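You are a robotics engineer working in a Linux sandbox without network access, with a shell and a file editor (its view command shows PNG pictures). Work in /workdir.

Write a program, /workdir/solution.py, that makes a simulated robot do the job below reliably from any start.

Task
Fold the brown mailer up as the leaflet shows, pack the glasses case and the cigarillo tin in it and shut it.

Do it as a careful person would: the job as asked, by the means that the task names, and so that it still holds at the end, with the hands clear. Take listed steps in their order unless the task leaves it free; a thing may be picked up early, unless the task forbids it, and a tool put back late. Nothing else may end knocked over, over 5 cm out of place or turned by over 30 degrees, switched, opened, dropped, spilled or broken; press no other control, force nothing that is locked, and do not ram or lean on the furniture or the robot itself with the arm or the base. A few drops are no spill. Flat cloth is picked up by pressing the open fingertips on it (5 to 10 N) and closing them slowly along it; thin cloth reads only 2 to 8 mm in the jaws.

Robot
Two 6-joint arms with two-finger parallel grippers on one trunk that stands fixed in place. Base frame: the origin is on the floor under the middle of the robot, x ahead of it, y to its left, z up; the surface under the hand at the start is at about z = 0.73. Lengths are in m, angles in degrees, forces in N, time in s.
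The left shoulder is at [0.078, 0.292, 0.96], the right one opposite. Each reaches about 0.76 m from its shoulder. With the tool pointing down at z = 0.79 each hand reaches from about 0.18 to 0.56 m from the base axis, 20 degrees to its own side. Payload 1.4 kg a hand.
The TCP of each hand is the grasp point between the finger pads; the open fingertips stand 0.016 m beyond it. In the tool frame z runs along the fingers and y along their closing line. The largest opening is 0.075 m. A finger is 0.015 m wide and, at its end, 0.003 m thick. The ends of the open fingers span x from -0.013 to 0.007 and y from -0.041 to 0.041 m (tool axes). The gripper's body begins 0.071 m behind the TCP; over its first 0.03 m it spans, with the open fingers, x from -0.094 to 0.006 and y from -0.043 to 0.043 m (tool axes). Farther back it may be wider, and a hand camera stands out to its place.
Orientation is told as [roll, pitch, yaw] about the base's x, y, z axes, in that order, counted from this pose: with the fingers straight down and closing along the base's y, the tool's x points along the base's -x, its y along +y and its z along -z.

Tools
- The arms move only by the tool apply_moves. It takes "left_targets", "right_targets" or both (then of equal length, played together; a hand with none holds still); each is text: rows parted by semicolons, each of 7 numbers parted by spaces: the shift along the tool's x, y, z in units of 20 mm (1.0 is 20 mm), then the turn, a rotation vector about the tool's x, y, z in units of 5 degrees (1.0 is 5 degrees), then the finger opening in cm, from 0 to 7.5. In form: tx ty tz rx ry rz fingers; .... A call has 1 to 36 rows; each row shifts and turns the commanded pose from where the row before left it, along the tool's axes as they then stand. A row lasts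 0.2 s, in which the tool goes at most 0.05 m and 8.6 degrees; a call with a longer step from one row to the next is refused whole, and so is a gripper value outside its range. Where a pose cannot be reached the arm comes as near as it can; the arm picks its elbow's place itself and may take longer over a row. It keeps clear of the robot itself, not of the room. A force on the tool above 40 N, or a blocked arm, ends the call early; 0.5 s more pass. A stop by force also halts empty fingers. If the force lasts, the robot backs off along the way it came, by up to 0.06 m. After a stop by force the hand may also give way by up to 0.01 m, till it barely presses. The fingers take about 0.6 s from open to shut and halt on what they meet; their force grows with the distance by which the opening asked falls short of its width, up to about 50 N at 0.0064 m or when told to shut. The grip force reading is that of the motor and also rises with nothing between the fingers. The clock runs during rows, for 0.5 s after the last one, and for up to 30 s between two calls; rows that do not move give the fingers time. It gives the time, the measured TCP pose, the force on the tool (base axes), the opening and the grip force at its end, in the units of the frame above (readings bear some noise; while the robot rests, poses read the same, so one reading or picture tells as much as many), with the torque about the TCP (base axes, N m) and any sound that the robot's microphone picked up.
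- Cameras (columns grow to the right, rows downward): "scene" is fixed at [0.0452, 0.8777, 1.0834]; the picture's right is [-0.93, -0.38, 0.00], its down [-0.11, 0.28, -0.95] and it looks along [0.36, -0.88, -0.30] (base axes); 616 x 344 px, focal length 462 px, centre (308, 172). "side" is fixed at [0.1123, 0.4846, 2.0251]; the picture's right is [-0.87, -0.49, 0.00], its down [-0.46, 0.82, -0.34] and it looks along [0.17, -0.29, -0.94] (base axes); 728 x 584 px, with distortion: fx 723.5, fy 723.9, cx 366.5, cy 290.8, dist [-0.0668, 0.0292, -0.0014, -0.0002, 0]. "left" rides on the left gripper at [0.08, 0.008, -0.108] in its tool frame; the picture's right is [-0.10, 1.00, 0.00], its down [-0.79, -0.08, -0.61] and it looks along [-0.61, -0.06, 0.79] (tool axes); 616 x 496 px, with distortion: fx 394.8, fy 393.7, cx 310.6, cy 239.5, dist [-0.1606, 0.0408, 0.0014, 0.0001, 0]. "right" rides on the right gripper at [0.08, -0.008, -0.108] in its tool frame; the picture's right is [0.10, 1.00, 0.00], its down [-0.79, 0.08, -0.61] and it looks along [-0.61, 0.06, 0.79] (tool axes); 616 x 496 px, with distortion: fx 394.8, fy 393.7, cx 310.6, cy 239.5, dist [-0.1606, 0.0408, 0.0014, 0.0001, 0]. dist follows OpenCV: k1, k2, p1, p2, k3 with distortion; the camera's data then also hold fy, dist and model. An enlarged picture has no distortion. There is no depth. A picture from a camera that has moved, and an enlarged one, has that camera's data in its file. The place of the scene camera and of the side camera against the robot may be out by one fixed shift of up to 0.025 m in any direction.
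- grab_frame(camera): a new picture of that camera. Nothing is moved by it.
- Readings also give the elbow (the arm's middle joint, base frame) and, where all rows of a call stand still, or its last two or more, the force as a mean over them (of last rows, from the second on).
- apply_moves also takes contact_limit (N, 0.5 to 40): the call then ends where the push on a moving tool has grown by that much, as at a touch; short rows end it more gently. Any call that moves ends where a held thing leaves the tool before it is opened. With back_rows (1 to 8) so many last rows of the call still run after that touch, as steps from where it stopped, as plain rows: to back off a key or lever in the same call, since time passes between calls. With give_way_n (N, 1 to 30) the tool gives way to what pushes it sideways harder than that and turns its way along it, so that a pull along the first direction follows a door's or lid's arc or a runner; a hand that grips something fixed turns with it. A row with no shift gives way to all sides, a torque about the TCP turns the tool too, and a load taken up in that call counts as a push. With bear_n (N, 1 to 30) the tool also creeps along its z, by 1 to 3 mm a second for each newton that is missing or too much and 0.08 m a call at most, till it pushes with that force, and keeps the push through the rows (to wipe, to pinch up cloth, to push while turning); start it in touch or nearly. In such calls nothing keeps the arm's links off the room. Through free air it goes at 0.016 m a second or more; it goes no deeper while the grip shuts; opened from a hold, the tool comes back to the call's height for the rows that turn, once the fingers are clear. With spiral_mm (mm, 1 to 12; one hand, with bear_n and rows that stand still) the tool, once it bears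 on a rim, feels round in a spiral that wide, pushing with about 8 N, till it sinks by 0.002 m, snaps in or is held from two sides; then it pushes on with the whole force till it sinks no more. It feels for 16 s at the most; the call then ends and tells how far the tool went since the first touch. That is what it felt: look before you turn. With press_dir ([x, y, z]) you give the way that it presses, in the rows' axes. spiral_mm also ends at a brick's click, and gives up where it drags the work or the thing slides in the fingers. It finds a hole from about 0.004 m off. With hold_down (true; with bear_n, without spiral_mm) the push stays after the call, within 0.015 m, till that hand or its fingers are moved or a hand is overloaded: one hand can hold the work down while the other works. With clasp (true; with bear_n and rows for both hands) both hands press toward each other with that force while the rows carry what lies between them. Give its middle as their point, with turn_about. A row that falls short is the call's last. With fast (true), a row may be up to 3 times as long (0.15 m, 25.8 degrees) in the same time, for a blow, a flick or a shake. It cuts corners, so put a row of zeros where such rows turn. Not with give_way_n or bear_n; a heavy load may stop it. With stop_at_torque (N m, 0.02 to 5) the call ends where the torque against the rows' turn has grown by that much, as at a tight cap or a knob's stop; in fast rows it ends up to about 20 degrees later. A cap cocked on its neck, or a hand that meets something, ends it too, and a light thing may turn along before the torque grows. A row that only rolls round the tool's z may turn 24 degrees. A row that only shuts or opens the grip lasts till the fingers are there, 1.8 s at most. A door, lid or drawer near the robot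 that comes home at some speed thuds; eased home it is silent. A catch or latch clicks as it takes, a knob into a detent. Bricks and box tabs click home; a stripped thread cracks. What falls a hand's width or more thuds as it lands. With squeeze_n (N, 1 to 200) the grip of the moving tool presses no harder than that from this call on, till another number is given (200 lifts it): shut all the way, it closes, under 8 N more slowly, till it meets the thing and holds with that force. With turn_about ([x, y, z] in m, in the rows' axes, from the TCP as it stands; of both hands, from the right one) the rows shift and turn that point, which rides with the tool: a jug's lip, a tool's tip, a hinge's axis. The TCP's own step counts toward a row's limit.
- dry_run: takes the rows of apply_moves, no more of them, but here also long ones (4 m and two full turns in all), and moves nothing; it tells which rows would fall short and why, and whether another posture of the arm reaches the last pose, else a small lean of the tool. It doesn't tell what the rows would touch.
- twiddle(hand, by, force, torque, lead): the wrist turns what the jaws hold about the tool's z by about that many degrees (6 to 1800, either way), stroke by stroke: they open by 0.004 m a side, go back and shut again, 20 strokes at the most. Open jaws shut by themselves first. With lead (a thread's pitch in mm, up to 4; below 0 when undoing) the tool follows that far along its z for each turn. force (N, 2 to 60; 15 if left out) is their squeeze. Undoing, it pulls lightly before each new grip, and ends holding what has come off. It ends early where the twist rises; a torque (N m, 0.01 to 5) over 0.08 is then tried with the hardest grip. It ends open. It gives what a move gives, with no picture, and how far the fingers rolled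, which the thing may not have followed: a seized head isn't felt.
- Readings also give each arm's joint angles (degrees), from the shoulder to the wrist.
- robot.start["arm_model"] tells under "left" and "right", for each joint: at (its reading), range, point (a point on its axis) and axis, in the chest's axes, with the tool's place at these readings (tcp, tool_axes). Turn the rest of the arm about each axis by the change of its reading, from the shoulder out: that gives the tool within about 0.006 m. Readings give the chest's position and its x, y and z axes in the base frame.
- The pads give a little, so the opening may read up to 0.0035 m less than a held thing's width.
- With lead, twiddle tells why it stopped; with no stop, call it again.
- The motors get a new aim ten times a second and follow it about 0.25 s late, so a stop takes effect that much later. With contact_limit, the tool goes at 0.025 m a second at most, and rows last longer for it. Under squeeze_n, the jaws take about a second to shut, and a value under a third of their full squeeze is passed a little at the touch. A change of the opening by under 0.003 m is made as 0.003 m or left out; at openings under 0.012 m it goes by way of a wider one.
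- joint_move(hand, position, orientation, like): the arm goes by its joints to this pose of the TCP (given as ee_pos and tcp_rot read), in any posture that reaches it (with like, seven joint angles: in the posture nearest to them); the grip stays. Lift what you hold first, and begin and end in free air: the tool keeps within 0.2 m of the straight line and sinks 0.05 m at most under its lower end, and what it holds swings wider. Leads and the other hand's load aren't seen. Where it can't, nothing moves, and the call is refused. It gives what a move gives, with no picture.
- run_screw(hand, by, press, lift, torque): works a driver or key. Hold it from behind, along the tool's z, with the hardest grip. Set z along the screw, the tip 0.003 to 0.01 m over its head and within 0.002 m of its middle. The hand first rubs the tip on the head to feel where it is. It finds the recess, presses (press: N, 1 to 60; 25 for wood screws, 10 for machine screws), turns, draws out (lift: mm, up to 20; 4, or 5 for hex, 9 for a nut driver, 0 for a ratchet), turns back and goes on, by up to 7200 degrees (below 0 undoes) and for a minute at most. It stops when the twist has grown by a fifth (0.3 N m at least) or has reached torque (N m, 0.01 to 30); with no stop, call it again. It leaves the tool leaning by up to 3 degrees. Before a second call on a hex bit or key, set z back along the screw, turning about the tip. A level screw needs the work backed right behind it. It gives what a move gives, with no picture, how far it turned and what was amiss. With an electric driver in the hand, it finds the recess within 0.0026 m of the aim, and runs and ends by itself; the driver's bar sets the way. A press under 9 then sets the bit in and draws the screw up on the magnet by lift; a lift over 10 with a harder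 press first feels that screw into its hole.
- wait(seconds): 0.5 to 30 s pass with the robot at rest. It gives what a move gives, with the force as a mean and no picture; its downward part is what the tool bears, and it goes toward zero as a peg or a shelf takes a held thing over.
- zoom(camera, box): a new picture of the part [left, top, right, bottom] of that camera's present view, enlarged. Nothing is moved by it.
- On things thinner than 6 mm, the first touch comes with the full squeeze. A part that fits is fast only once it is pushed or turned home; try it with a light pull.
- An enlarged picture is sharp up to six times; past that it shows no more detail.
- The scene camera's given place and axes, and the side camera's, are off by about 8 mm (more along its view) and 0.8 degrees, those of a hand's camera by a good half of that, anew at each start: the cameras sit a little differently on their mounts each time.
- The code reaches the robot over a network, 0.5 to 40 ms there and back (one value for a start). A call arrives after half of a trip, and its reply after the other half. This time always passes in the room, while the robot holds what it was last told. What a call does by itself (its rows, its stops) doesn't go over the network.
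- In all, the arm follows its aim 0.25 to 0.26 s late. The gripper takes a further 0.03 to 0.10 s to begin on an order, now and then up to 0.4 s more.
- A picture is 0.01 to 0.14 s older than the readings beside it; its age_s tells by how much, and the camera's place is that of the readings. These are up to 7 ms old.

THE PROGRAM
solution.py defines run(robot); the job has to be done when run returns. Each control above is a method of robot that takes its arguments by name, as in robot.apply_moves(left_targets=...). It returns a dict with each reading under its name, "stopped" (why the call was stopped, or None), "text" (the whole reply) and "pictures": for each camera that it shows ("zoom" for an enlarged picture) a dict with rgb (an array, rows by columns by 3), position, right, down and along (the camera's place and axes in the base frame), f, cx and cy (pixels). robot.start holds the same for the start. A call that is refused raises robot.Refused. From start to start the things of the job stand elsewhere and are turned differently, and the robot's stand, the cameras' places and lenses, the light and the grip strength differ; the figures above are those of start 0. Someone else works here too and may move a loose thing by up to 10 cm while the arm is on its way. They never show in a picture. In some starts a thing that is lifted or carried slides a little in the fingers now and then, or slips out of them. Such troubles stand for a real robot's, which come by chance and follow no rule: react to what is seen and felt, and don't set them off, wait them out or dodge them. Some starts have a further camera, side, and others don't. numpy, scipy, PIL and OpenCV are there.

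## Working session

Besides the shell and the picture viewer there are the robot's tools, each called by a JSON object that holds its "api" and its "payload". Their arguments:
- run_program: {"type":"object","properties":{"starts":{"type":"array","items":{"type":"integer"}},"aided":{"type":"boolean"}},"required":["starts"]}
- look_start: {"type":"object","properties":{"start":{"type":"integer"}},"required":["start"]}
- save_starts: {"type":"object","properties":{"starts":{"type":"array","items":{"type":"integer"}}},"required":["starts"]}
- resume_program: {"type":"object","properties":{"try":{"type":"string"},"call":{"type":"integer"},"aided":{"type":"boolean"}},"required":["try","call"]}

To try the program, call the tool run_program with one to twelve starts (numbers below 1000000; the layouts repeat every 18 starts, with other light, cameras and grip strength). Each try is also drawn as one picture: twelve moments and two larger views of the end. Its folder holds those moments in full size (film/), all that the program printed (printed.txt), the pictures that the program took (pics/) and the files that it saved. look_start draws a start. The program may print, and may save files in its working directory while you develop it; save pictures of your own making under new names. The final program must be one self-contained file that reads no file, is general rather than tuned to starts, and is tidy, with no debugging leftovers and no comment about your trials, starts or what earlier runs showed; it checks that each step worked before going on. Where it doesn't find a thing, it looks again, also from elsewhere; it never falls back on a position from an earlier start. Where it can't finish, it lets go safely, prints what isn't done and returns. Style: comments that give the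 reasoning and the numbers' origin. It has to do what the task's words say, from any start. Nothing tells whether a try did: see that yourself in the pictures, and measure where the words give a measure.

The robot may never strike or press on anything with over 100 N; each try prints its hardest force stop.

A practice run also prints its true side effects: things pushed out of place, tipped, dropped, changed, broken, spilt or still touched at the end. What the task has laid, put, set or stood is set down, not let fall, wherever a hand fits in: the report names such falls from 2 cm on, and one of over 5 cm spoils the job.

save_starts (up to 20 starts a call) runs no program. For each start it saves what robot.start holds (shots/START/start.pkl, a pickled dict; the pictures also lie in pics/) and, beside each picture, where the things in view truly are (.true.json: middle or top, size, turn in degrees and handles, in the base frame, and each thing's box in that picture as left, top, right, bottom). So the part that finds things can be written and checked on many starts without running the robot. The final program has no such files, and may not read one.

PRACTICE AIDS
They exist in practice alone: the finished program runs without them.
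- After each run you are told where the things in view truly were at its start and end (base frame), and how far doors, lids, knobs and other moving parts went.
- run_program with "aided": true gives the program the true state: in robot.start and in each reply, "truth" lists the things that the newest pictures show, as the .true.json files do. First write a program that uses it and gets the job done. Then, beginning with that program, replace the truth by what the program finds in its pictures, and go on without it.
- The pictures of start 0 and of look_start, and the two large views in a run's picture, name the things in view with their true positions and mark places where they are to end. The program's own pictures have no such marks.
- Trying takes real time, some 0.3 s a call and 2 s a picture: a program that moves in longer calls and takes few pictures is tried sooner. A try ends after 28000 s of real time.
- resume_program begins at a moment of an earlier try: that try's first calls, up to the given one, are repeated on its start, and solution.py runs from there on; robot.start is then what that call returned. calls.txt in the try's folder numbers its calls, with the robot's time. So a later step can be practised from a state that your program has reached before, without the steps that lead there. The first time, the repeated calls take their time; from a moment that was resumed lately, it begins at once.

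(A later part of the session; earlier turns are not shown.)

```bash
cd /workdir/dev && cat base.py body.py
```

```text
from collections import namedtuple

import numpy as np
import cv2
from scipy.spatial.distance import cdist
from scipy.spatial.transform import Rotation as Rot

R0 = np.diag([-1.0, 1.0, -1.0])
UP = np.array([0.0, 0.0, 1.0])
HANDS = ('left', 'right')

def unit(v):
    v = np.asarray(v, float)
    return v / np.linalg.norm(v)

def turn(axis, deg):
    return Rot.from_rotvec(unit(axis) * np.radians(deg)).as_matrix()

def from_rpy(rpy):
    return Rot.from_euler('xyz', rpy, degrees=True).as_matrix() @ R0

def to_rpy(R):
    return Rot.from_matrix(R @ R0).as_euler('xyz', degrees=True)

def rotvec(R):
    return cv2.Rodrigues(np.ascontiguousarray(R))[0].ravel()

def rotmat(v):
    return cv2.Rodrigues(np.asarray(v, float))[0]

class Kin:
    def __init__(self, m, chest):
        k = [0, 1, 3, 4, 5, 6]
        self.at = np.radians(np.array(m['at'])[k])
        self.lim = np.radians(np.array(m['range'])[k])
        self.pt = np.array(m['point'])[k] + chest
        self.ax = np.array([unit(m['axis'][i]) for i in k])
        self.p0 = np.array(m['tcp']) + chest
        u, _, vt = np.linalg.svd(np.array(m['tool_axes']).T)
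        self.R0 = u @ vt
    def fk(self, q):
        R, t = np.eye(3), np.zeros(3)
        pts, axs = [], []
        for i in range(6):
            pts.append(R @ self.pt[i] + t); axs.append(R @ self.ax[i])
            Ri = rotmat(self.ax[i] * (q[i] - self.at[i]))
            t = t + R @ (self.pt[i] - Ri @ self.pt[i]); R = R @ Ri
        return R @ self.p0 + t, R @ self.R0, np.array(pts), np.array(axs)
    def jac(self, q):
        p, R, pts, axs = self.fk(q)
        return p, R, np.vstack([np.cross(axs, p - pts).T, axs.T])
    def guess(self, p):
        d = p - self.pt[0]
        return np.array([np.arctan2(d[1], d[0]) * self.ax[0, 2], 0.9, 1.5, 0.7, 1.57, 0])
    def ik(self, p, R, q0, n=40):
        q = np.array(q0, float)
        W = np.array([1, 1, 1, .2, .2, .2])
        for _ in range(n):
            pc, Rc, J = self.jac(q)
            e = np.r_[p - pc, rotvec(R @ Rc.T)] * W
            if np.linalg.norm(e) < 3e-5: break
            J = J * W[:, None]
            dq = np.linalg.solve(J.T @ J + 1e-5 * np.eye(6), J.T @ e)
            dq *= min(1, 0.4 / np.abs(dq).max())
            q = np.clip(q + dq, self.lim[:, 0], self.lim[:, 1])
        return q, np.linalg.norm(e)


FINGER = np.array([(0, 1.5, 12, 5), (-1, 3, -2, 7), (-14, 3, -2, 7), (-2, 5, -18, 8), (-16, 5, -18, 8), (-30, 4, -18, 7), (-4, 8, -36, 11),
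                   (-24, 8, -36, 10), (-46, 5, -36, 9)] + [(x, 12, -58, 14) for x in (-6, -25, -44, -63, -83)]) / 1000
PALM = np.array([(x, y, -77, 14) for x in (-8, -44, -80) for y in (-32, 0, 32)] + [(-44, 0, z, 31) for z in (-100, -125, -150, -175)]
                + [(-86, 0, -97, 18), (88, 0, -118, 26)] + [(x, 0, -116, 9) for x in (0, 18, 36, 54)]) / 1000
BEAM = np.array([[-0.2, -0.48, 0.78], [0.147, 0.48, 0.892]])

def balls(kin, q, grip):
    p, R, pts, axs = kin.fk(q)
    f = FINGER + [0, grip / 200, 0, 0]
    hand = np.vstack([f, f * [1, -1, 1, 1], PALM])
    arch = np.cross(unit(pts[3] - pts[2]), axs[2]) * 0.03
    out = axs[4] * np.sign(axs[4] @ (pts[4] - pts[3]))
    limb = [(*(pts[4] + out * 0.012), 0.035), (*(pts[4] + out * 0.034), 0.036), (*((pts[3] + pts[4]) / 2 + out * 0.035), 0.032), (*pts[3], 0.046), (*pts[2], 0.045)]
    limb += [(*(pts[3] + (pts[2] - pts[3] + arch) * t), 0.033) for t in (0.17, 0.33, 0.5, 0.67, 0.83)]
    limb += [(*(pts[2] + (pts[1] - pts[2]) * t), 0.036) for t in (0.2, 0.4)]
    return np.vstack([np.column_stack([hand[:, :3] @ R.T + p, hand[:, 3]]), limb])

def apart(a, b):
    return (cdist(a[:, :3], b[:, :3]) - a[:, 3:] - b[:, 3]).min()

def off_box(centres, radii, low, high):
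    return (np.linalg.norm(np.maximum(np.maximum(low - centres, centres - high), 0), axis=-1) - radii).min()
```

```bash
cd /workdir/dev && cat job.py
```

```text
CREASE = {'left': 'L', 'right': 'R'}
NOBODY = Sweep(1, None, None)
MOMENT = 1.26

def lean(yaw=0, pitch=0, roll=0):
    """Hand attitude in the box frame; pitch points the fingers toward the lid, roll toward the left."""
    return turn(U, roll) @ turn(V, -pitch) @ turn(UP, yaw) @ R0

def rise(e, deg):
    """Along a panel that lay in direction e and has risen by deg, and the way in which it folds on."""
    t = np.radians(deg)
    return e * np.cos(t) + UP * np.sin(t), UP * np.cos(t) - e * np.sin(t)

def slack(w, up=0.0):
    return w._replace(p=w.p + UP * up, force=FREE)

def few(ways, n=5):
    return [ways[i] for i in np.linspace(0, len(ways) - 1, n).round().astype(int)]

def via(keys, n):
    """n rows evenly along a table of key values."""
    keys = np.array(keys, float)
    return np.column_stack([np.interp(np.linspace(0, len(keys) - 1, n), range(len(keys)), k) for k in keys.T])

Panel = namedtuple('Panel', 'names hinge e length width')

class Job(Rig):
    def angle(self, *names):
        return sum(self.world.angles()[n] for n in names)
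    def lift_off(self, h, by=0.04):
        a = self.arm[h].aim
        self.move({h: [slack(a), slack(a, by)]})
    def holds(self, h, spots, press):
        s = SIDE[h]
        leans = [(0, 10, 20), (0, 25, 35), (-30, 20, 30), (-60, 10, 20), (-60, 20, 35), (0, 10, 45), (-30, 35, 20), (-30, 30, 45), (-90, 0, 45), (30, 25, 30), (0, 45, 15)]
        return [self.way((u, v, 3), lean(s * yaw, pitch, -s * roll), 0, (0, 0, -press)) for u, v in spots for yaw, pitch, roll in leans]
    def hold(self, h, w):
        if self.arm[h].aim.force.any(): self.lift_off(h)
        if self.room(h, [slack(w, 0.03), w]) < 0.005: self.park(OTHER[h])
        self.travel(h, slack(w, 0.02))
        self.move({h: [slack(w), w]}, step=0.01)
    def park(self, h):
        if self.arm[h].aim.force.any(): self.lift_off(h)
        self.travel(h, Way(np.array([0.3, 0.42 if h == 'left' else -0.25, 0.97]), R0, 7.5))
    def pairing(self, h, options, plan, spots, press=16, **folds):
        """An option for hand h, and a place for the other hand to hold the card down, that leave both of them most room."""
        g = OTHER[h]
        holds = [(w, self.sweep(g, [w])) for w in self.holds(g, spots, press)]
        holds = [(w, b) for w, b in holds if b.spare > 0 and all(self.world.off_card(b.true[b.true[:, 2] > TABLE + 0.03], f) > 0.002 for f in ({}, folds))]
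        found = [(-1, None, None)]
        for o in options:
            mine = self.sweep(h, plan(o))
            if mine.spare < -0.006: continue
            found += [(min(mine.spare, b.spare + 0.005, gap(mine, b), 0.016), o, w) for w, b in holds]
            if max(f[0] for f in found) > 0.015: break
        return max(found, key=lambda f: f[0])
    def pair(self, h, options, plan, spots, **kw):
        """Has the other hand hold the card down, and gives the option for hand h."""
        g = OTHER[h]
        now = self.arm[g].aim
        if now.force.any() and min(np.linalg.norm(self.inB(now.p + now.R @ TIP)[:2] - s) for s in spots) < 15:
            try: return self.best(h, options, plan, least=0.005)
            except Halt: pass
        spare, o, w = self.pairing(h, options, plan, spots, **kw)
        if spare < -0.006: raise Halt('no room for both arms (%.3f)' % spare)
        self.note('pair %.3f %s hold %s %s' % (spare, o, self.inB(w.p + w.R @ TIP).round(), to_rpy(self.world.frame()[0].T @ w.R).round()))
        self.hold(g, w)
        return o
    def edge_lift(self, P, R):
        c, e, L = P.hinge, P.e, P.length
        need = MOMENT * P.width / L
        N = 1 + 3 * need
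        pad = np.sign(R[:, 1] @ e)
        at = lambda r, z, f=(0, 0, 0): self.way(c + e * r + UP * z, R, 7.5, f, pad)
        near = [at(L + 7, 30), at(L + 5, 8)]
        bite = [at(L + 5, 0.5), at(L, 0, -4.5 * e - UP), at(L, 0, -N * e)]
        lift = []
        for deg in range(5, 56, 5):
            r, t = rise(e, deg)
            lift.append(self.way(c + r * L, R, 7.5, t * need * min(1, deg / 20) - r * N * (1 - deg / 150), pad))
        return near, bite, lift, [at(L * 0.57 + 10, L * 0.84), at(L + 9, L * 0.6)]
    def push(self, c, e, L, deg, need, R, grip, drop=12):
        """The pad of the outer finger against the underside of a panel of length L that stands at deg."""
        r, t = rise(e, deg)
        down = R[:, 2] - np.cross(e, UP) * (R[:, 2] @ np.cross(e, UP))
        down = unit(down)
        tip = r * L + down * min(drop, L * r[2] - 4) if down @ t < 0 else r * (L - drop)
        return self.way(c + UP * 1.5 + tip - t * 1.5, R, grip, need * (t - r * np.interp(deg, (20, 45, 90), (1.5, 1, 0))), np.sign(R[:, 1] @ e))
    def overfold(self, P, R, grip, start, top):
        need = MOMENT * P.width / (P.length - 8)
        ways = [self.push(P.hinge, P.e, P.length, deg, need * min(1, 0.3 + (deg - start) / 25), R, grip) for deg in np.linspace(start, top, 24)]
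        return [slack(ways[0])._replace(p=ways[0].p + self.world.frame()[0] @ P.e * 0.01)] + ways
    def brace(self, h, force):
        """The holding hand h leans against this push."""
        w = self.arm[h].aim
        f = -0.5 * force[:3] * [1, 1, 0] + w.force[:3] * UP
        return w._replace(force=np.r_[f, np.cross(w.R @ TIP, f)])
    def raise_edge(self, h, P, R):
        g = OTHER[h]
        near = self.edge_lift(P(), R)[0]
        self.travel(h, near[0])
        self.move({h: near[1:]}, step=0.012)
        self.look(h)
        near, bite, lift, off = self.edge_lift(P(), R)
        self.move({h: near[1:]})
        self.settle(h)
        self.move({h: bite[:2]}, step=0.004)
        self.move({h: bite[2:] + lift, g: [self.brace(g, bite[2].force)]}, step=0.006); self.note('lifted')
        self.move({h: off, g: [self.brace(g, FREE)]}, step=0.01)
        self.look(h); self.note('let go')
        if self.angle(*P().names) < 8: raise Halt('the %s did not come up' % P().names[-1])
    def crease_flat(self, h, panel, attitude, options, top, spots):
        """options: (place along the hinge, lean along the hinge, tilt while folding over)"""
        def plan(o):
            near, bite, lift, _ = self.edge_lift(panel(o), attitude(o, 7))
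            return [near[1], bite[2], lift[-1]] + few(self.overfold(panel(o), attitude(o, o[2]), o[3], 20, top))
        o = self.pair(h, options, plan, spots, **{panel(options[0]).names[0]: top})
        P, R = panel(o), attitude(o, o[2])
        self.raise_edge(h, lambda: P, attitude(o, 7))
        ways = self.overfold(P, R, o[3], self.angle(*P.names), top)
        self.move({h: [slack(ways[0], 0.02), ways[0]]}, step=0.015)
        self.move({h: ways[1:]}, step=0.007, rest=12); self.note('over')
        back = [slack(w) for w in self.overfold(P, R, o[3], 0.6 * top - 15, top)[:0:-4]]
        self.move({h: back + [slack(back[-1], 0.04)]}, step=0.015)
        self.look(h); self.note('rest')
    def back_ear(self, h):
        s = SIDE[h]
        self.crease_flat(h, lambda o: Panel(['bear' + CREASE[h]], np.array([o[0], s * 95, 0]), s * V, 54.3, 62), lambda o, tilt: lean(0, o[1], -s * tilt),
                         [(88, p, t, 3) for p in (0, 12, 24, 36) for t in (10, 25, 40)], 150, [(30, -s * 20), (30, -s * 50), (10, -s * 50)])
    def front_wall(self, h):
        s = SIDE[h]
        self.crease_flat(h, lambda o: Panel(['front'], np.array([-59, s * o[0], 0]), -U, 68, 190), lambda o, tilt: turn(V, -tilt) @ lean(s * 90, 0, -s * o[1]),
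                         [(v, r, 7, g) for r in (0, 12, 24) for v in (30, 45) for g in (7.5, 5)], 160, [(28, 0), (28, -s * 15)])
    def side_panel(self, h, u):
        return Panel(['top' + CREASE[h], 'inner' + CREASE[h]], np.array([u, SIDE[h] * 170, 0]), SIDE[h] * V, 68.3, 112)
    def inner_hinge(self, h, u, outer, hook):
        """Where the inner wall turns, with the bend shared alike by the two creases of the top strip."""
        e = SIDE[h] * V
        return U * u + e * 98.2 + rise(e, outer)[0] * 68.1 + rise(e, outer + hook / 2)[0] * 6.7
    def side_up(self, h):
        s = SIDE[h]
        def path(o, hook):
            R = lean(0, o[1], -s * o[2])
            keys = [(0, hook), (5, 45), (25, 55), (50, 55), (75, 55), (90, 65), (90, 90), (90, 112)]
            return [self.push(self.inner_hinge(h, o[0], A, K), s * V, 65.3, A + K, 1.8, R, 3, drop=15) for A, K in via(keys, 29)]
        def plan(o):
            near, bite, lift, _ = self.edge_lift(self.side_panel(h, o[0]), lean(0, o[1], -s * 7))
            return [near[1], bite[2], lift[-1]] + few(path(o, 20))
        pitches = (0, 12, 24, 36) if self.angle('back') < 20 else (30, 40)
        o = self.pair(h, [(-5, p, t) for p in pitches for t in (15, 30)], plan, [(10, -s * 30), (10, -s * 55), (-15, -s * 40)])
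        P = self.side_panel(h, o[0])
        self.raise_edge(h, lambda: P, lean(0, o[1], -s * 7))
        ways = path(o, self.angle(*P.names))
        first = slack(ways[0])._replace(p=ways[0].p + self.world.frame()[0] @ P.e * 0.01)
        self.move({h: [slack(first, 0.02), first]}, step=0.015)
        self.move({h: ways}, step=0.01, rest=8); self.note('over')
        self.move({h: [slack(w, 0.003) for w in ways[:12:-3]] + [slack(ways[13], 0.05)]}, step=0.015)
        self.look(h); self.note('rest')
    def on_panel(self, name, uv, along, edge, grip, force=(0, 0, 0), **folds):
        """The jaws astride a panel, folded as given: fingertips at uv of the blank, fingers along one way of it, their straight edge facing another."""
        Rs, ts = fold({**self.world.angles(), **folds})
        R, t = Rs[NAMES.index(name)], ts[NAMES.index(name)]
        z = unit(along); x = unit(edge - z * (z @ edge))
        return self.way(R @ [*uv, 0] + t * 1000, R @ np.column_stack([x, np.cross(z, x), z]), grip, force)
    def front_ear(self, h):
        s, name = SIDE[h], 'fear' + CREASE[h]
        def at(o, deg, grip=0, wall=87):
            return self.on_panel(name, (-98, s * 132), turn(UP, s * o) @ U, -s * V, grip, **{'front': wall, name: deg})
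        o = self.pair(h, [0, -15, 15, -30, 30], lambda o: [at(o, 0, 4), at(o, 50), at(o, 100), at(o, 148)], [(30, -s * 20), (30, -s * 50), (10, -s * 50)], **{name: 148})
        first = at(o, 0, 4, self.angle('front'))
        self.travel(h, slack(first, 0.05))
        self.move({h: [first]}); self.note('astride')
        self.move({h: [first._replace(grip=0)]}, rest=2, squeeze_n=20)
        self.move({h: [at(o, deg) for deg in range(4, 149, 8)]}, deg=8.3, rest=12); self.note('over')
        self.move({h: [at(o, deg) for deg in range(140, 89, -10)] + [at(o, 90, 2)]}, rest=1)
        self.lift_off(h, 0.05)
        self.look(h); self.note('rest')
    def back_wall(self, h):
        """Swings the back wall up by its ear and keeps it pressed down there."""
        s, name, g = SIDE[h], 'bear' + CREASE[h], OTHER[h]
        def at(o, deg, grip=0, along=0, down=0):
            r, t = rise(U, deg)
            return self.way(U * 59 + s * V * 95 + UP * 1.5 + r * 40 + t * 34, lean(0, o[0] + (o[1] - o[0]) * deg / 90, 0), grip, t * along * 0.76 - r * along * 0.65 - UP * down)
        path = lambda o: [at(o, deg, 0, min(4.5, deg / 5)) for deg in range(0, 91, 6)] + [at(o, 91, 0, 0, 11)]
        o = self.pair(h, [(p, 42) for p in (0, 15, 30)], lambda o: [at(o, 0, 4)] + few(path(o), 4), [(-10, -s * 10), (10, -s * 20), (-20, -s * 30)], back=90)
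        self.travel(h, slack(at(o, 0, 4), 0.045))
        self.move({h: [at(o, 0, 4)]}); self.note('astride')
        self.move({h: [at(o, 0)]}, rest=2, squeeze_n=25)
        self.move({h: path(o)}, step=0.006); self.note('up')
        self.lift_off(g, 0.11)
        self.look(g); self.note('held')
    def roll(self, h):
        s = SIDE[h]; e = s * V
        names = [n + CREASE[h] for n in ('outer', 'top', 'inner')]
        def at(o, A, K, r, tilt, grip, need):
            along, t = rise(e, A + K)
            tip = self.inner_hinge(h, o[0], A, K) + UP * 1.5 + along * r - t * 1.5 + e * 3 * max(0, along[2])
            return self.way(tip, lean(0, o[1], -s * tilt), grip, need * t, -s)
        def swing(o, A, K):
            return [at(o, *k) for k in via([(A - 8, K, 48, 30, 7, 0), (A, K, 48, 30, 7, 0.5), (75, K, 48, 28, 7, 1.5), (90, K + 5, 48, 25, 7, 2), (90, 92, 46, 22, 6.5, 3)], 13)]
        def shut(o):
            out = []
            for K, r, tilt in via([(100, 46, 20), (120, 48, 14), (140, 50, 8), (160, 50, 4), (172, 48, 0)], 13):
                inner = self.inner_hinge(h, 0, 90, K) + rise(e, 90 + K)[0] * r - rise(e, 90 + K)[1] * 1.5
                out.append(at(o, 90, K, r, tilt, (100 - inner @ e) / np.cos(np.radians(tilt)) / 10, 0)._replace(force=np.r_[-2.5 * UP, 0, 0, 0]))
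            return out
        o = self.best(h, [(0, 32), (5, 40), (-8, 25)], lambda o: few(swing(o, 52, 65), 3) + few(shut(o), 3))
        ways = swing(o, self.angle(names[0]), self.angle(*names[1:]))
        self.travel(h, slack(ways[0], 0.03))
        self.move({h: ways}, step=0.01); self.note('swung')
        self.move({h: shut(o)}, step=0.01); self.note('down')
        last = self.way((o[0], s * 94.8, 22), lean(0, o[1], 0), 0)
        self.move({h: [last]}, rest=4, squeeze_n=25); self.note('pinched ' + self.last['text'][-60:])
        self.move({h: [last._replace(grip=3)]}, rest=1)
        self.move({h: [last._replace(p=last.p - last.R[:, 2] * 0.075, grip=3)]})
        self.look(h); self.note('rolled')
    def let_go(self, h, grip=3):
        w = slack(self.arm[h].aim)
        self.move({h: [w, w._replace(grip=grip)]}, rest=1)
        self.move({h: [w._replace(p=w.p - w.R[:, 2] * 0.05, grip=grip)]})
```

```bash
cd /workdir/dev && cat arm.py est.py
```

```text
STIFF = np.array([80, 80, 80, 10, 10, 10.0])
TIP = np.array([0, 0, 0.016])
SIDE = {'left': 1, 'right': -1}
OTHER = {'left': 'right', 'right': 'left'}
U, V = np.array([1.0, 0, 0]), np.array([0, 1.0, 0])
FREE = np.zeros(6)
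Way = namedtuple('Way', 'p R grip force', defaults=[FREE])

Sweep = namedtuple('Sweep', 'spare true ordered')

def gap(a, b):
    if a.true is None or b.true is None: return 1.0
    return min(apart(a.true, b.true) - 0.008, apart(a.ordered, b.ordered) - 0.012)

class Halt(Exception):
    pass

class Stopped(Halt):
    pass

def between(a, b, t):
    return Way(a.p + (b.p - a.p) * t, a.R @ rotmat(rotvec(a.R.T @ b.R) * t), b.grip, a.force + (b.force - a.force) * t)

def steps(a, b, step, deg):
    return int(np.ceil(max(np.linalg.norm(b.p - a.p) / step, np.degrees(np.linalg.norm(rotvec(a.R.T @ b.R))) / deg, np.linalg.norm(b.force - a.force) / 3, 0.5)))

def fill(first, ways, step, deg):
    out = []
    for a, b in zip([first] + ways, ways):
        n = steps(a, b, step, deg)
        out += [between(a, b, (i + 1) / n) for i in range(n)]
    return out

class Arm:
    def __init__(self, name, start, world):
        self.name, self.world, self.kin = name, world, world.kin[name]
        self.sync(start)
        self.play = np.zeros(6)
    def sync(self, r):
        h = self.name
        self.cmd = Way(np.array(r[h + '_ee_pos']), from_rpy(r[h + '_tcp_rot']), float(np.clip(r[h + '_opening'] * 100, 0, 7.5)))
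        self.read(r)
        self.q_aim = self.q_true()
        self.aim = Way(*self.true(), self.cmd.grip)
    def read(self, r):
        h = self.name
        self.p_read, self.R_read = np.array(r[h + '_ee_pos']), from_rpy(r[h + '_tcp_rot'])
        q = np.radians(np.array(r[h + '_joint angles'])[[0, 1, 3, 4, 5, 6]])
        self.q = self.kin.ik(self.p_read, self.R_read, q, 3)[0]
        self.lag = self.q - self.kin.ik(self.cmd.p, self.cmd.R, self.q, 8)[0]
        self.force, self.opening = np.array(r[h + '_ft_force']), r[h + '_opening']
    def q_true(self):
        return self.q + bend(self.kin, self.q, self.lag) + self.world.offset(self.name, self.q)
    def true(self):
        return self.kin.fk(self.q_true())[:2]
    def body(self):
        return Sweep(1, *[balls(self.kin, q, self.aim.grip) for q in (self.q_aim, self.order(self.q_aim, self.aim.force))])
    def command(self, way):
        """The pose to command so that the hand truly comes to this way point."""
        q, err = self.kin.ik(way.p, way.R, self.q_aim)
        if err > 0.004: raise Halt('the %s arm cannot reach %s' % (self.name, np.round(way.p, 3)))
        d = dead_band(self.kin, q)
        self.play = np.clip(self.play + 4 * (q - self.q_aim), -d, d)
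        self.aim, self.q_aim = way, q
        return self.target()
    def order(self, q, force, play=0):
        lead = play + self.kin.jac(q)[2].T @ force / STIFF
        return q - self.world.offset(self.name, q - self.world.offset(self.name, q)) + lead + bend(self.kin, q, lead)
    def target(self):
        q = self.order(self.q_aim, self.aim.force, self.play)
        p, R = self.kin.fk(np.clip(q, self.kin.lim[:, 0] + 0.01, self.kin.lim[:, 1] - 0.01))[:2]
        return Way(p, R, self.aim.grip)
    def row(self, way):
        a, self.cmd = self.cmd, way
        return ' '.join('%.5f' % x for x in [*(a.R.T @ (way.p - a.p) / 0.02), *(np.degrees(rotvec(a.R.T @ way.R)) / 5), way.grip])

class Rig:
    def __init__(self, robot):
        self.robot = robot
        s = self.last = robot.start
        chest = np.array(s['chest position'])
        self.world = World({h: Kin(s['arm_model'][h], chest) for h in HANDS})
        self.arm = {h: Arm(h, s, self.world) for h in HANDS}
    def B(self, *uvz):
        Rb, c = self.world.frame()
        return c + Rb @ np.ravel(uvz) / 1000
    def inB(self, p):
        Rb, c = self.world.frame()
        return (p - c) @ Rb * 1000
    def way(self, at, R, grip, force=(0, 0, 0), pad=0):
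        """The fingertips' lowest corner at a place of the box frame; pad = +-1 names one finger's pad."""
        Rb = self.world.frame()[0]
        tip = TIP + [np.clip(-0.04 * R[2, 0], -0.005, 0.004), pad * grip / 200, 0]
        return Way(self.B(at) - Rb @ R @ tip, Rb @ R, grip, np.r_[Rb @ force, Rb @ np.cross(R @ tip, force)])
    def send(self, cmds, **kw):
        n = max(len(c) for c in cmds.values())
        seq, at = [], {h: self.arm[h].cmd for h in cmds}
        for i in range(n):
            nxt = {h: c[min(i, len(c) - 1)] for h, c in cmds.items()}
            m = max(steps(at[h], nxt[h], 0.049, 8.5) for h in cmds)
            seq += [{h: between(at[h], nxt[h], (k + 1) / m) for h in cmds} for k in range(m)]
            at = nxt
        for a in range(0, len(seq), 36):
            args = {h + '_targets': ';'.join(self.arm[h].row(s[h]) for s in seq[a:a + 36]) for h in cmds}
            self.take(self.robot.apply_moves(**args, **kw))
            if self.last['stopped'] or 'out of reach' in self.last['text']:
                for h in cmds: self.arm[h].sync(self.last)
                raise Stopped(self.last['stopped'] or [l for l in self.last['text'].split('\n') if 'out of reach' in l][0])
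    def take(self, r):
        self.last = r
        for a in self.arm.values(): a.read(r)
    def move(self, ways, step=0.025, deg=7, rest=0, **kw):
        cmds = {}
        for h, w in ways.items():
            a = self.arm[h]
            out = [a.command(x) for x in fill(a.aim, w, step, deg)]
            cmds[h] = out + out[-1:] * rest
        self.send(cmds, **kw)
    def settle(self, h, tol=0.0015, tries=4):
        """Nudge the joints that rest short of their aim."""
        a = self.arm[h]
        for _ in range(tries):
            p, R = a.true()
            if np.linalg.norm(p - a.aim.p) < tol and np.linalg.norm(rotvec(R.T @ a.aim.R)) < 0.03: return
            e = a.q_aim - a.q_true()
            J = a.kin.jac(a.q_aim)[2]
            big = (np.linalg.norm(J[:3] * e, axis=0) > tol * 0.4) | (np.abs(e) > 0.015)
            d = dead_band(a.kin, a.q_aim)
            now = -a.lag - e / (1 + LAG_GAIN)
            push = np.where(np.sign(e) == np.sign(-a.lag), np.maximum(np.abs(a.lag), 0.8 * d), 0.8 * d) * np.sign(e)
            a.play = np.where(big, np.clip(push, -2 * d, 2 * d), now)
            self.send({h: [a.target()]})
    def sweep(self, h, ways, card=False, q=None):
        """Where the arm would be along these way points, and its least spare room (m) to the joints' ends, the robot's beam and the card."""
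        a = self.arm[h]
        kin = a.kin
        q = kin.guess(ways[0].p) if q is None else q
        least, bodies = 1.0, []
        for w in ways:
            q, err = kin.ik(w.p, w.R, q)
            if err > 0.001: return Sweep(-1 - err, None, None)
            both = q, a.order(q, w.force)
            bodies.append([balls(kin, x, w.grip) for x in both])
            for x, b in zip(both, bodies[-1]):
                ends = np.minimum(np.degrees(x - kin.lim[:, 0]) - [0, 0, 20, 2, 2, 1], np.degrees(kin.lim[:, 1] - x) - [0, 0, 6, 2, 2, 1])
                least = min(least, ends.min() * 0.002, off_box(b[:, :3], b[:, 3], *BEAM) - 0.008)
            if card: least = min(least, self.world.off_card(bodies[-1][0]))
        return Sweep(least, *[np.vstack(b) for b in zip(*bodies)])
    def room(self, h, ways, other=None, **kw):
        s = self.sweep(h, ways, **kw)
        return min(s.spare, gap(s, other or self.arm[OTHER[h]].body()))
    def best(self, h, options, plan, other=None, least=-0.006):
        """The first option that leaves 15 mm to spare, else the roomiest."""
        found = []
        for o in options:
            found.append(self.room(h, plan(o), other))
            if found[-1] > 0.015: break
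        if max(found) < least: raise Halt('the %s arm has no room to work (%.3f)' % (h, max(found)))
        self.note('best %.3f %s' % (max(found), options[int(np.argmax(found))]))
        return options[int(np.argmax(found))]
    def travel(self, h, to):
        """Through free air, by the lowest detour that keeps off the card and the other arm."""
        a = self.arm[h]
        start = a.aim._replace(force=FREE)
        back, aside = -self.world.frame()[0][:, 0], V * SIDE[h]
        top = max(start.p[2], to.p[2])
        found = []
        for shift in (0 * UP, 0.05 * UP, 0.1 * UP, 0.05 * (UP + back), 0.1 * (UP + aside), 0.1 * UP + 0.06 * back, 0.16 * UP + 0.06 * aside, 0.08 * UP + 0.2 * aside, 0.22 * UP + 0.1 * aside):
            via = [w._replace(p=np.r_[w.p[:2], top] + shift, grip=min(start.grip, to.grip)) for w in (start, to)] if shift.any() else []
            path = fill(start, via + [to], 0.02, 12)
            ends = min(self.room(h, [w], card=True, q=a.q_aim) for w in (start, to))
            found.append((self.room(h, path, card=True, q=a.q_aim), via))
            if found[-1][0] >= min(0.012, ends - 0.001): break
        spare, via = max(found, key=lambda f: f[0])
        if spare < min(-0.005, ends - 0.005): raise Halt('no free way for the %s arm (%.3f)' % (h, spare))
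        self.move({h: via + [to]}, step=0.04, deg=8)
    def shoot(self, name, box=None):
        r = self.robot.grab_frame(camera=name) if box is None else self.robot.zoom(camera=name, box=box)
        return self.shot(name, r['pictures'][name if box is None else 'zoom'])
    def shot(self, name, pic):
        v = View(pic)
        if name not in HANDS:
            return dict(name=name, view=v, R=v.R, p=v.p)
        a = self.arm[name]
        return dict(name=name, view=v, R=a.R_read.T @ v.R, p=a.R_read.T @ (v.p - a.p_read), q=a.q.copy(), bend=bend(a.kin, a.q, a.lag))
    def find_tips(self, shot):
        h = shot['name']; v = shot['view']; a = self.arm[h]
        half = APEX[1] - (0.075 - a.opening) / 2
        px = [tip_pixel(v, v.pix((APEX * [1, 0, 1] + [0, s * half, 0] - shot['p']) @ shot['R'])) for s in (-1, 1)]
        if px[0] is None or px[1] is None: return None
        r = v.rays(np.array(px)) @ v.R @ shot['R'].T
        t = np.linalg.lstsq(np.stack([-r[0], r[1]], 1), [0, 2 * half, 0], rcond=None)[0]
        if np.linalg.norm(r[1] * t[1] - r[0] * t[0] - [0, 2 * half, 0]) > 0.002: return None
        return APEX * [1, 0, 1] - shot['p'] - (r[0] * t[0] + r[1] * t[1]) / 2

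HINGES = NAMES[1:]
def _moves(hinge, name):
    while name is not None and name != hinge:
        name = PANELS[name]['parent']
    return name == hinge
CARRIES = np.array([[_moves(h, n) for n in NAMES] for h in HINGES])
BOUNDS = [np.array([[*f(PANELS[n]['poly'], 0), z] for n in NAMES]) for f, z in ((np.min, -HALF), (np.max, HALF))]
APEX = np.array([0.006, 0.039, 0.0135])
LAG_GAIN = np.array([0.3, 0.1, 0.08, 0.17, 0.2, 0.2])
FLEX = 0.05

def gravity_torque(kin, q):
    p, R, pts, axs = kin.fk(q)
    hand = p + R @ [-0.044, 0, -0.13]
    loads = [(1.0, hand, 6), (0.6, pts[3], 3), (0.6, (pts[2] + pts[3]) / 2, 3), (1.0, (pts[1] + pts[2]) / 2, 2)]
    tau = np.zeros(6)
    for m, c, n in loads:
        d = c - pts[:n]
        tau[:n] += 9.8 * m * (d[:, 0] * axs[:n, 1] - d[:, 1] * axs[:n, 0])
    return tau

def dead_band(kin, q):
    return np.radians([0.4, 0.3 + 0.09 * abs(gravity_torque(kin, q)[1]), 0.75, 0.7, 0.65, 0.6])

def bend(kin, q, lag):
    d = 1.3 * dead_band(kin, q)
    return FLEX * lag + (LAG_GAIN - FLEX) * np.clip(lag, -d, d)

def tip_pixel(view, guess):
    x, y = np.round(guess).astype(int)
    win = cv2.resize(view.im[y - 40:y + 50, x - 45:x + 45].mean(-1), None, fx=4, fy=4, interpolation=cv2.INTER_CUBIC)
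    dark, light = np.percentile(win[240:], 10), np.percentile(win[:160], 25)
    if light < dark * 1.5 + 8: return None
    n, lab, st, _ = cv2.connectedComponentsWithStats((win < (dark + light) / 2).astype(np.uint8))
    k = [i for i in range(1, n) if st[i, 1] + st[i, 3] == 360 and st[i, 4] > 3000]
    if len(k) != 1 or st[k[0], 1] < 8: return None
    rows, cols = np.nonzero(lab == k[0])
    top = rows < rows.min() + 24
    if not 300 < top.sum() < 1400: return None
    return np.array([cols[top].mean() + 0.5, rows[top].mean() + 0.5]) / 4 - 0.5 + [x - 45, y - 40]

class World:
    def __init__(self, kin):
        self.kin = kin
        self.at, x, s = {}, [], []
        def add(name, mean, sd):
            self.at[name] = slice(len(x), len(x) + len(sd)); x.extend(mean); s.extend(sd)
        for h in HANDS:
            add(h, np.radians([0] * 6 + [0, 0.1, 1, 1]), np.radians([1, 1.3, 1.5, 1.7, 1.7, 2, 0.1, 0.2, 0.7, 0.7]))
            add(h + ' cam', [0] * 3, np.radians([0.5] * 3))
        for c in ('scene', 'side'):
            add(c, [0] * 6, [0.015] * 3 + [0.015] * 3)
        add('box', [0] * 3, [0.1, 0.1, 0.5])
        add('fold', [0] * len(HINGES), [1e-3] * len(HINGES))
        add('play', [0] * 6, [1] * 6)
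        self.x, self.P = np.array(x, float), np.diag(np.array(s) ** 2)
        self.mount = {h: np.zeros(3) for h in HANDS}
        self.local = {h: np.zeros(6) for h in HANDS}
    def basis(self, h, q):
        tau = gravity_torque(self.kin[h], q) - [0, 8, 4.5, 0, 0, 0]
        return np.hstack([np.eye(6), np.diag(tau)[:, 1:5]])
    def offset(self, h, q):
        return self.basis(h, q) @ self.x[self.at[h]] + self.local[h]
    def frame(self, x=None):
        bx, by, a = (self.x if x is None else x)[self.at['box']]
        return rotmat(UP * a), np.array([bx, by, TABLE])
    def angles(self, x=None):
        return dict(zip(HINGES, np.degrees((self.x if x is None else x)[self.at['fold']])))
    def panels(self, x=None, folds={}):
        Rb, c = self.frame(x)
        Rs, ts = fold({**self.angles(x), **folds})
        return Rb @ Rs, ts @ Rb.T + c
    def off_card(self, b, folds={}):
        Rs, ts = self.panels(None, folds)
        local = np.einsum('kji,nkj->nki', Rs, b[:, None, :3] - ts)
        return min(off_box(local, b[:, 3:], *BOUNDS), (b[:, 2] - b[:, 3]).min() - TABLE)
    def set_fold(self, name, deg, sd):
        i = self.at['fold'].start + HINGES.index(name)
        self.x[i] = np.radians(deg)
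        self.loosen(i, np.radians(sd), keep=False)
    def loosen(self, i, sd, keep=True):
        if not keep:
            self.P[i, :] = 0; self.P[:, i] = 0
        self.P[i, i] += sd ** 2
    def camera(self, shot, x):
        """Camera pose, and its twist (shift of its place, turn) per state variable."""
        A = np.zeros((6, len(x)))
        name = shot['name']
        if name in HANDS:
            Bq = self.basis(name, shot['q'])
            q = shot['q'] + shot['bend'] + Bq @ x[self.at[name]] + x[self.at['play']]
            p, R, pts, axs = self.kin[name].fk(q)
            D = rotmat(x[self.at[name + ' cam']])
            tip = APEX * [1, 0, 1]
            pc = p + R @ (tip + D @ (shot['p'] + self.mount[name] - tip))
            J = np.vstack([np.cross(axs, pc - pts).T, axs.T])
            A[:, self.at[name]] = J @ Bq
            A[:, self.at['play']] = J
            A[:, self.at[name + ' cam']] = np.vstack([np.cross(R.T, pc - p - R @ tip).T, R])
            return R @ D @ shot['R'], pc, A
        d = x[self.at[name]]
        A[:, self.at[name]] = np.eye(6)
        return rotmat(d[3:]) @ shot['R'], shot['p'] + d[:3], A
    def edges(self, shot, x, sel):
        """Pixels, outward normals and Jacobian along the normals of the model's edge points."""
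        v = shot['view']
        Rc, pc, A = self.camera(shot, x)
        Rs, ts = self.panels(x)
        i = EDGE_I[sel]
        face = np.sign(np.sum(Rs[:, :, 2] * (pc - ts), 1))
        P = np.einsum('nij,nj->ni', Rs[i], EDGE_P[sel] + np.outer(face[i] * HALF, UP)) + ts[i]
        T = np.einsum('nij,nj->ni', Rs[i], EDGE_T[sel])
        N = np.cross(T, Rs[i][:, :, 2])
        C = (P - pc) @ Rc
        a = v.pix(C)
        G = np.stack([(v.pix(C + 1e-5 * Rc[k]) - a) / 1e-5 for k in range(3)], -1)
        t = np.einsum('nij,nj->ni', G, T)
        n = np.stack([t[:, 1], -t[:, 0]], 1) / (np.linalg.norm(t, axis=1)[:, None] + 1e-9)
        g = np.einsum('ni,nij->nj', n, G)
        flip = np.where(np.sum(g * N, 1) < 0, -1, 1)[:, None]
        n, g = n * flip, g * flip
        J = -np.hstack([g, np.cross(P - pc, g)]) @ A
        c = self.frame(x)[1]
        J[:, self.at['box']] = np.column_stack([g[:, :2], np.cross(P - c, g)[:, 2]])
        M = np.cross(P, g)
        for k, hname in enumerate(HINGES):
            ax = Rs[k + 1] @ PANELS[hname]['axis']; piv = Rs[k + 1] @ PANELS[hname]['at'] + ts[k + 1]
            J[:, self.at['fold'].start + k] = CARRIES[k][i] * (M @ ax - g @ np.cross(ax, piv))
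        ok = (C[:, 2] > 0.03) & (np.abs(C[:, :2]).max(1) < C[:, 2]) & (a > 5).all(1) & (a < v.size - 5).all(1)
        return a, n, J, ok, P
    def fit(self, shot, x0, ranges):
        v = shot['view']
        sel = np.nonzero(EDGE_CUT)[0]
        x = x0.copy()
        Pi = np.linalg.inv(self.P)
        for reach in ranges:
            a, n, J, ok, _ = self.edges(shot, x, sel)
            s = np.arange(-reach - 2, reach + 2.1)
            px = a[:, None] + s[None, :, None] * n[:, None]
            k = v.sample(v.warm, px)
            g = (k[:, :-4] + 1.5 * k[:, 1:-3] - 1.5 * k[:, 3:-1] - k[:, 4:]) / 2.5
            g[v.sample(shot['mask'], px)[:, 2:-2] > 0] = 0
            j = np.clip((g * np.exp(-0.5 * (s[2:-2] / reach) ** 2)).argmax(1), 1, g.shape[1] - 2)
            i = np.arange(len(j))
            d = s[2:-2][j] + np.clip(0.5 * (g[i, j - 1] - g[i, j + 1]) / np.minimum(g[i, j - 1] - 2 * g[i, j] + g[i, j + 1], -1e-6), -1, 1)
            ok &= g[i, j] > 0.04
            dx = np.zeros(len(x)); sc = max(0.7, reach / 4)
            for _ in range(4):
                r = d - J @ dx
                w = ok / (1 + (r / sc) ** 2) ** 2 / sc ** 2 / 8
                H = J.T @ (J * w[:, None]) + Pi
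                dx = np.linalg.solve(H, J.T @ (w * d) - Pi @ (x - self.x))
            x += dx
        good = ok & (np.abs(d - J @ dx) < 1.5)
        return dict(x=x, H=H, good=int(good.sum()), seen=int(ok.sum()), cost=(x - self.x) @ Pi @ (x - self.x))
    def update(self, shot, tries=6, seed=0):
        v = shot['view']
        m = ((v.im.mean(-1) < 75) & (v.warm < 0.12)).astype(np.uint8)
        shot['mask'] = cv2.dilate(cv2.morphologyEx(m, cv2.MORPH_OPEN, np.ones((9, 9), np.uint8)), np.ones((9, 9), np.uint8)).astype(np.float32)
        pl = self.at['play']
        self.x[pl] = 0
        for i, sd in zip(range(pl.start, pl.stop), np.radians([0.15, 0.2, 0.2, 0.3, 0.35, 0.35])):
            self.loosen(i, sd, keep=False)
        rng = np.random.default_rng(seed)
        L = np.linalg.cholesky(self.P + 1e-14 * np.eye(len(self.x)))
        best = None
        for k in range(tries):
            f = self.fit(shot, self.x + (k > 0) * L @ rng.normal(size=len(self.x)), (40, 30, 20, 12, 8, 5, 4, 3)[(k == 0) * 2:])
            if best is None or f['good'] - f['cost'] > best['good'] - best['cost']: best = f
        if best['good'] > 50:
            self.x, self.P = best['x'], np.linalg.inv(best['H'])
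            self.P = (self.P + self.P.T) / 2
            if shot['name'] in HANDS: self.local[shot['name']] = self.x[pl].copy()
        return best
```

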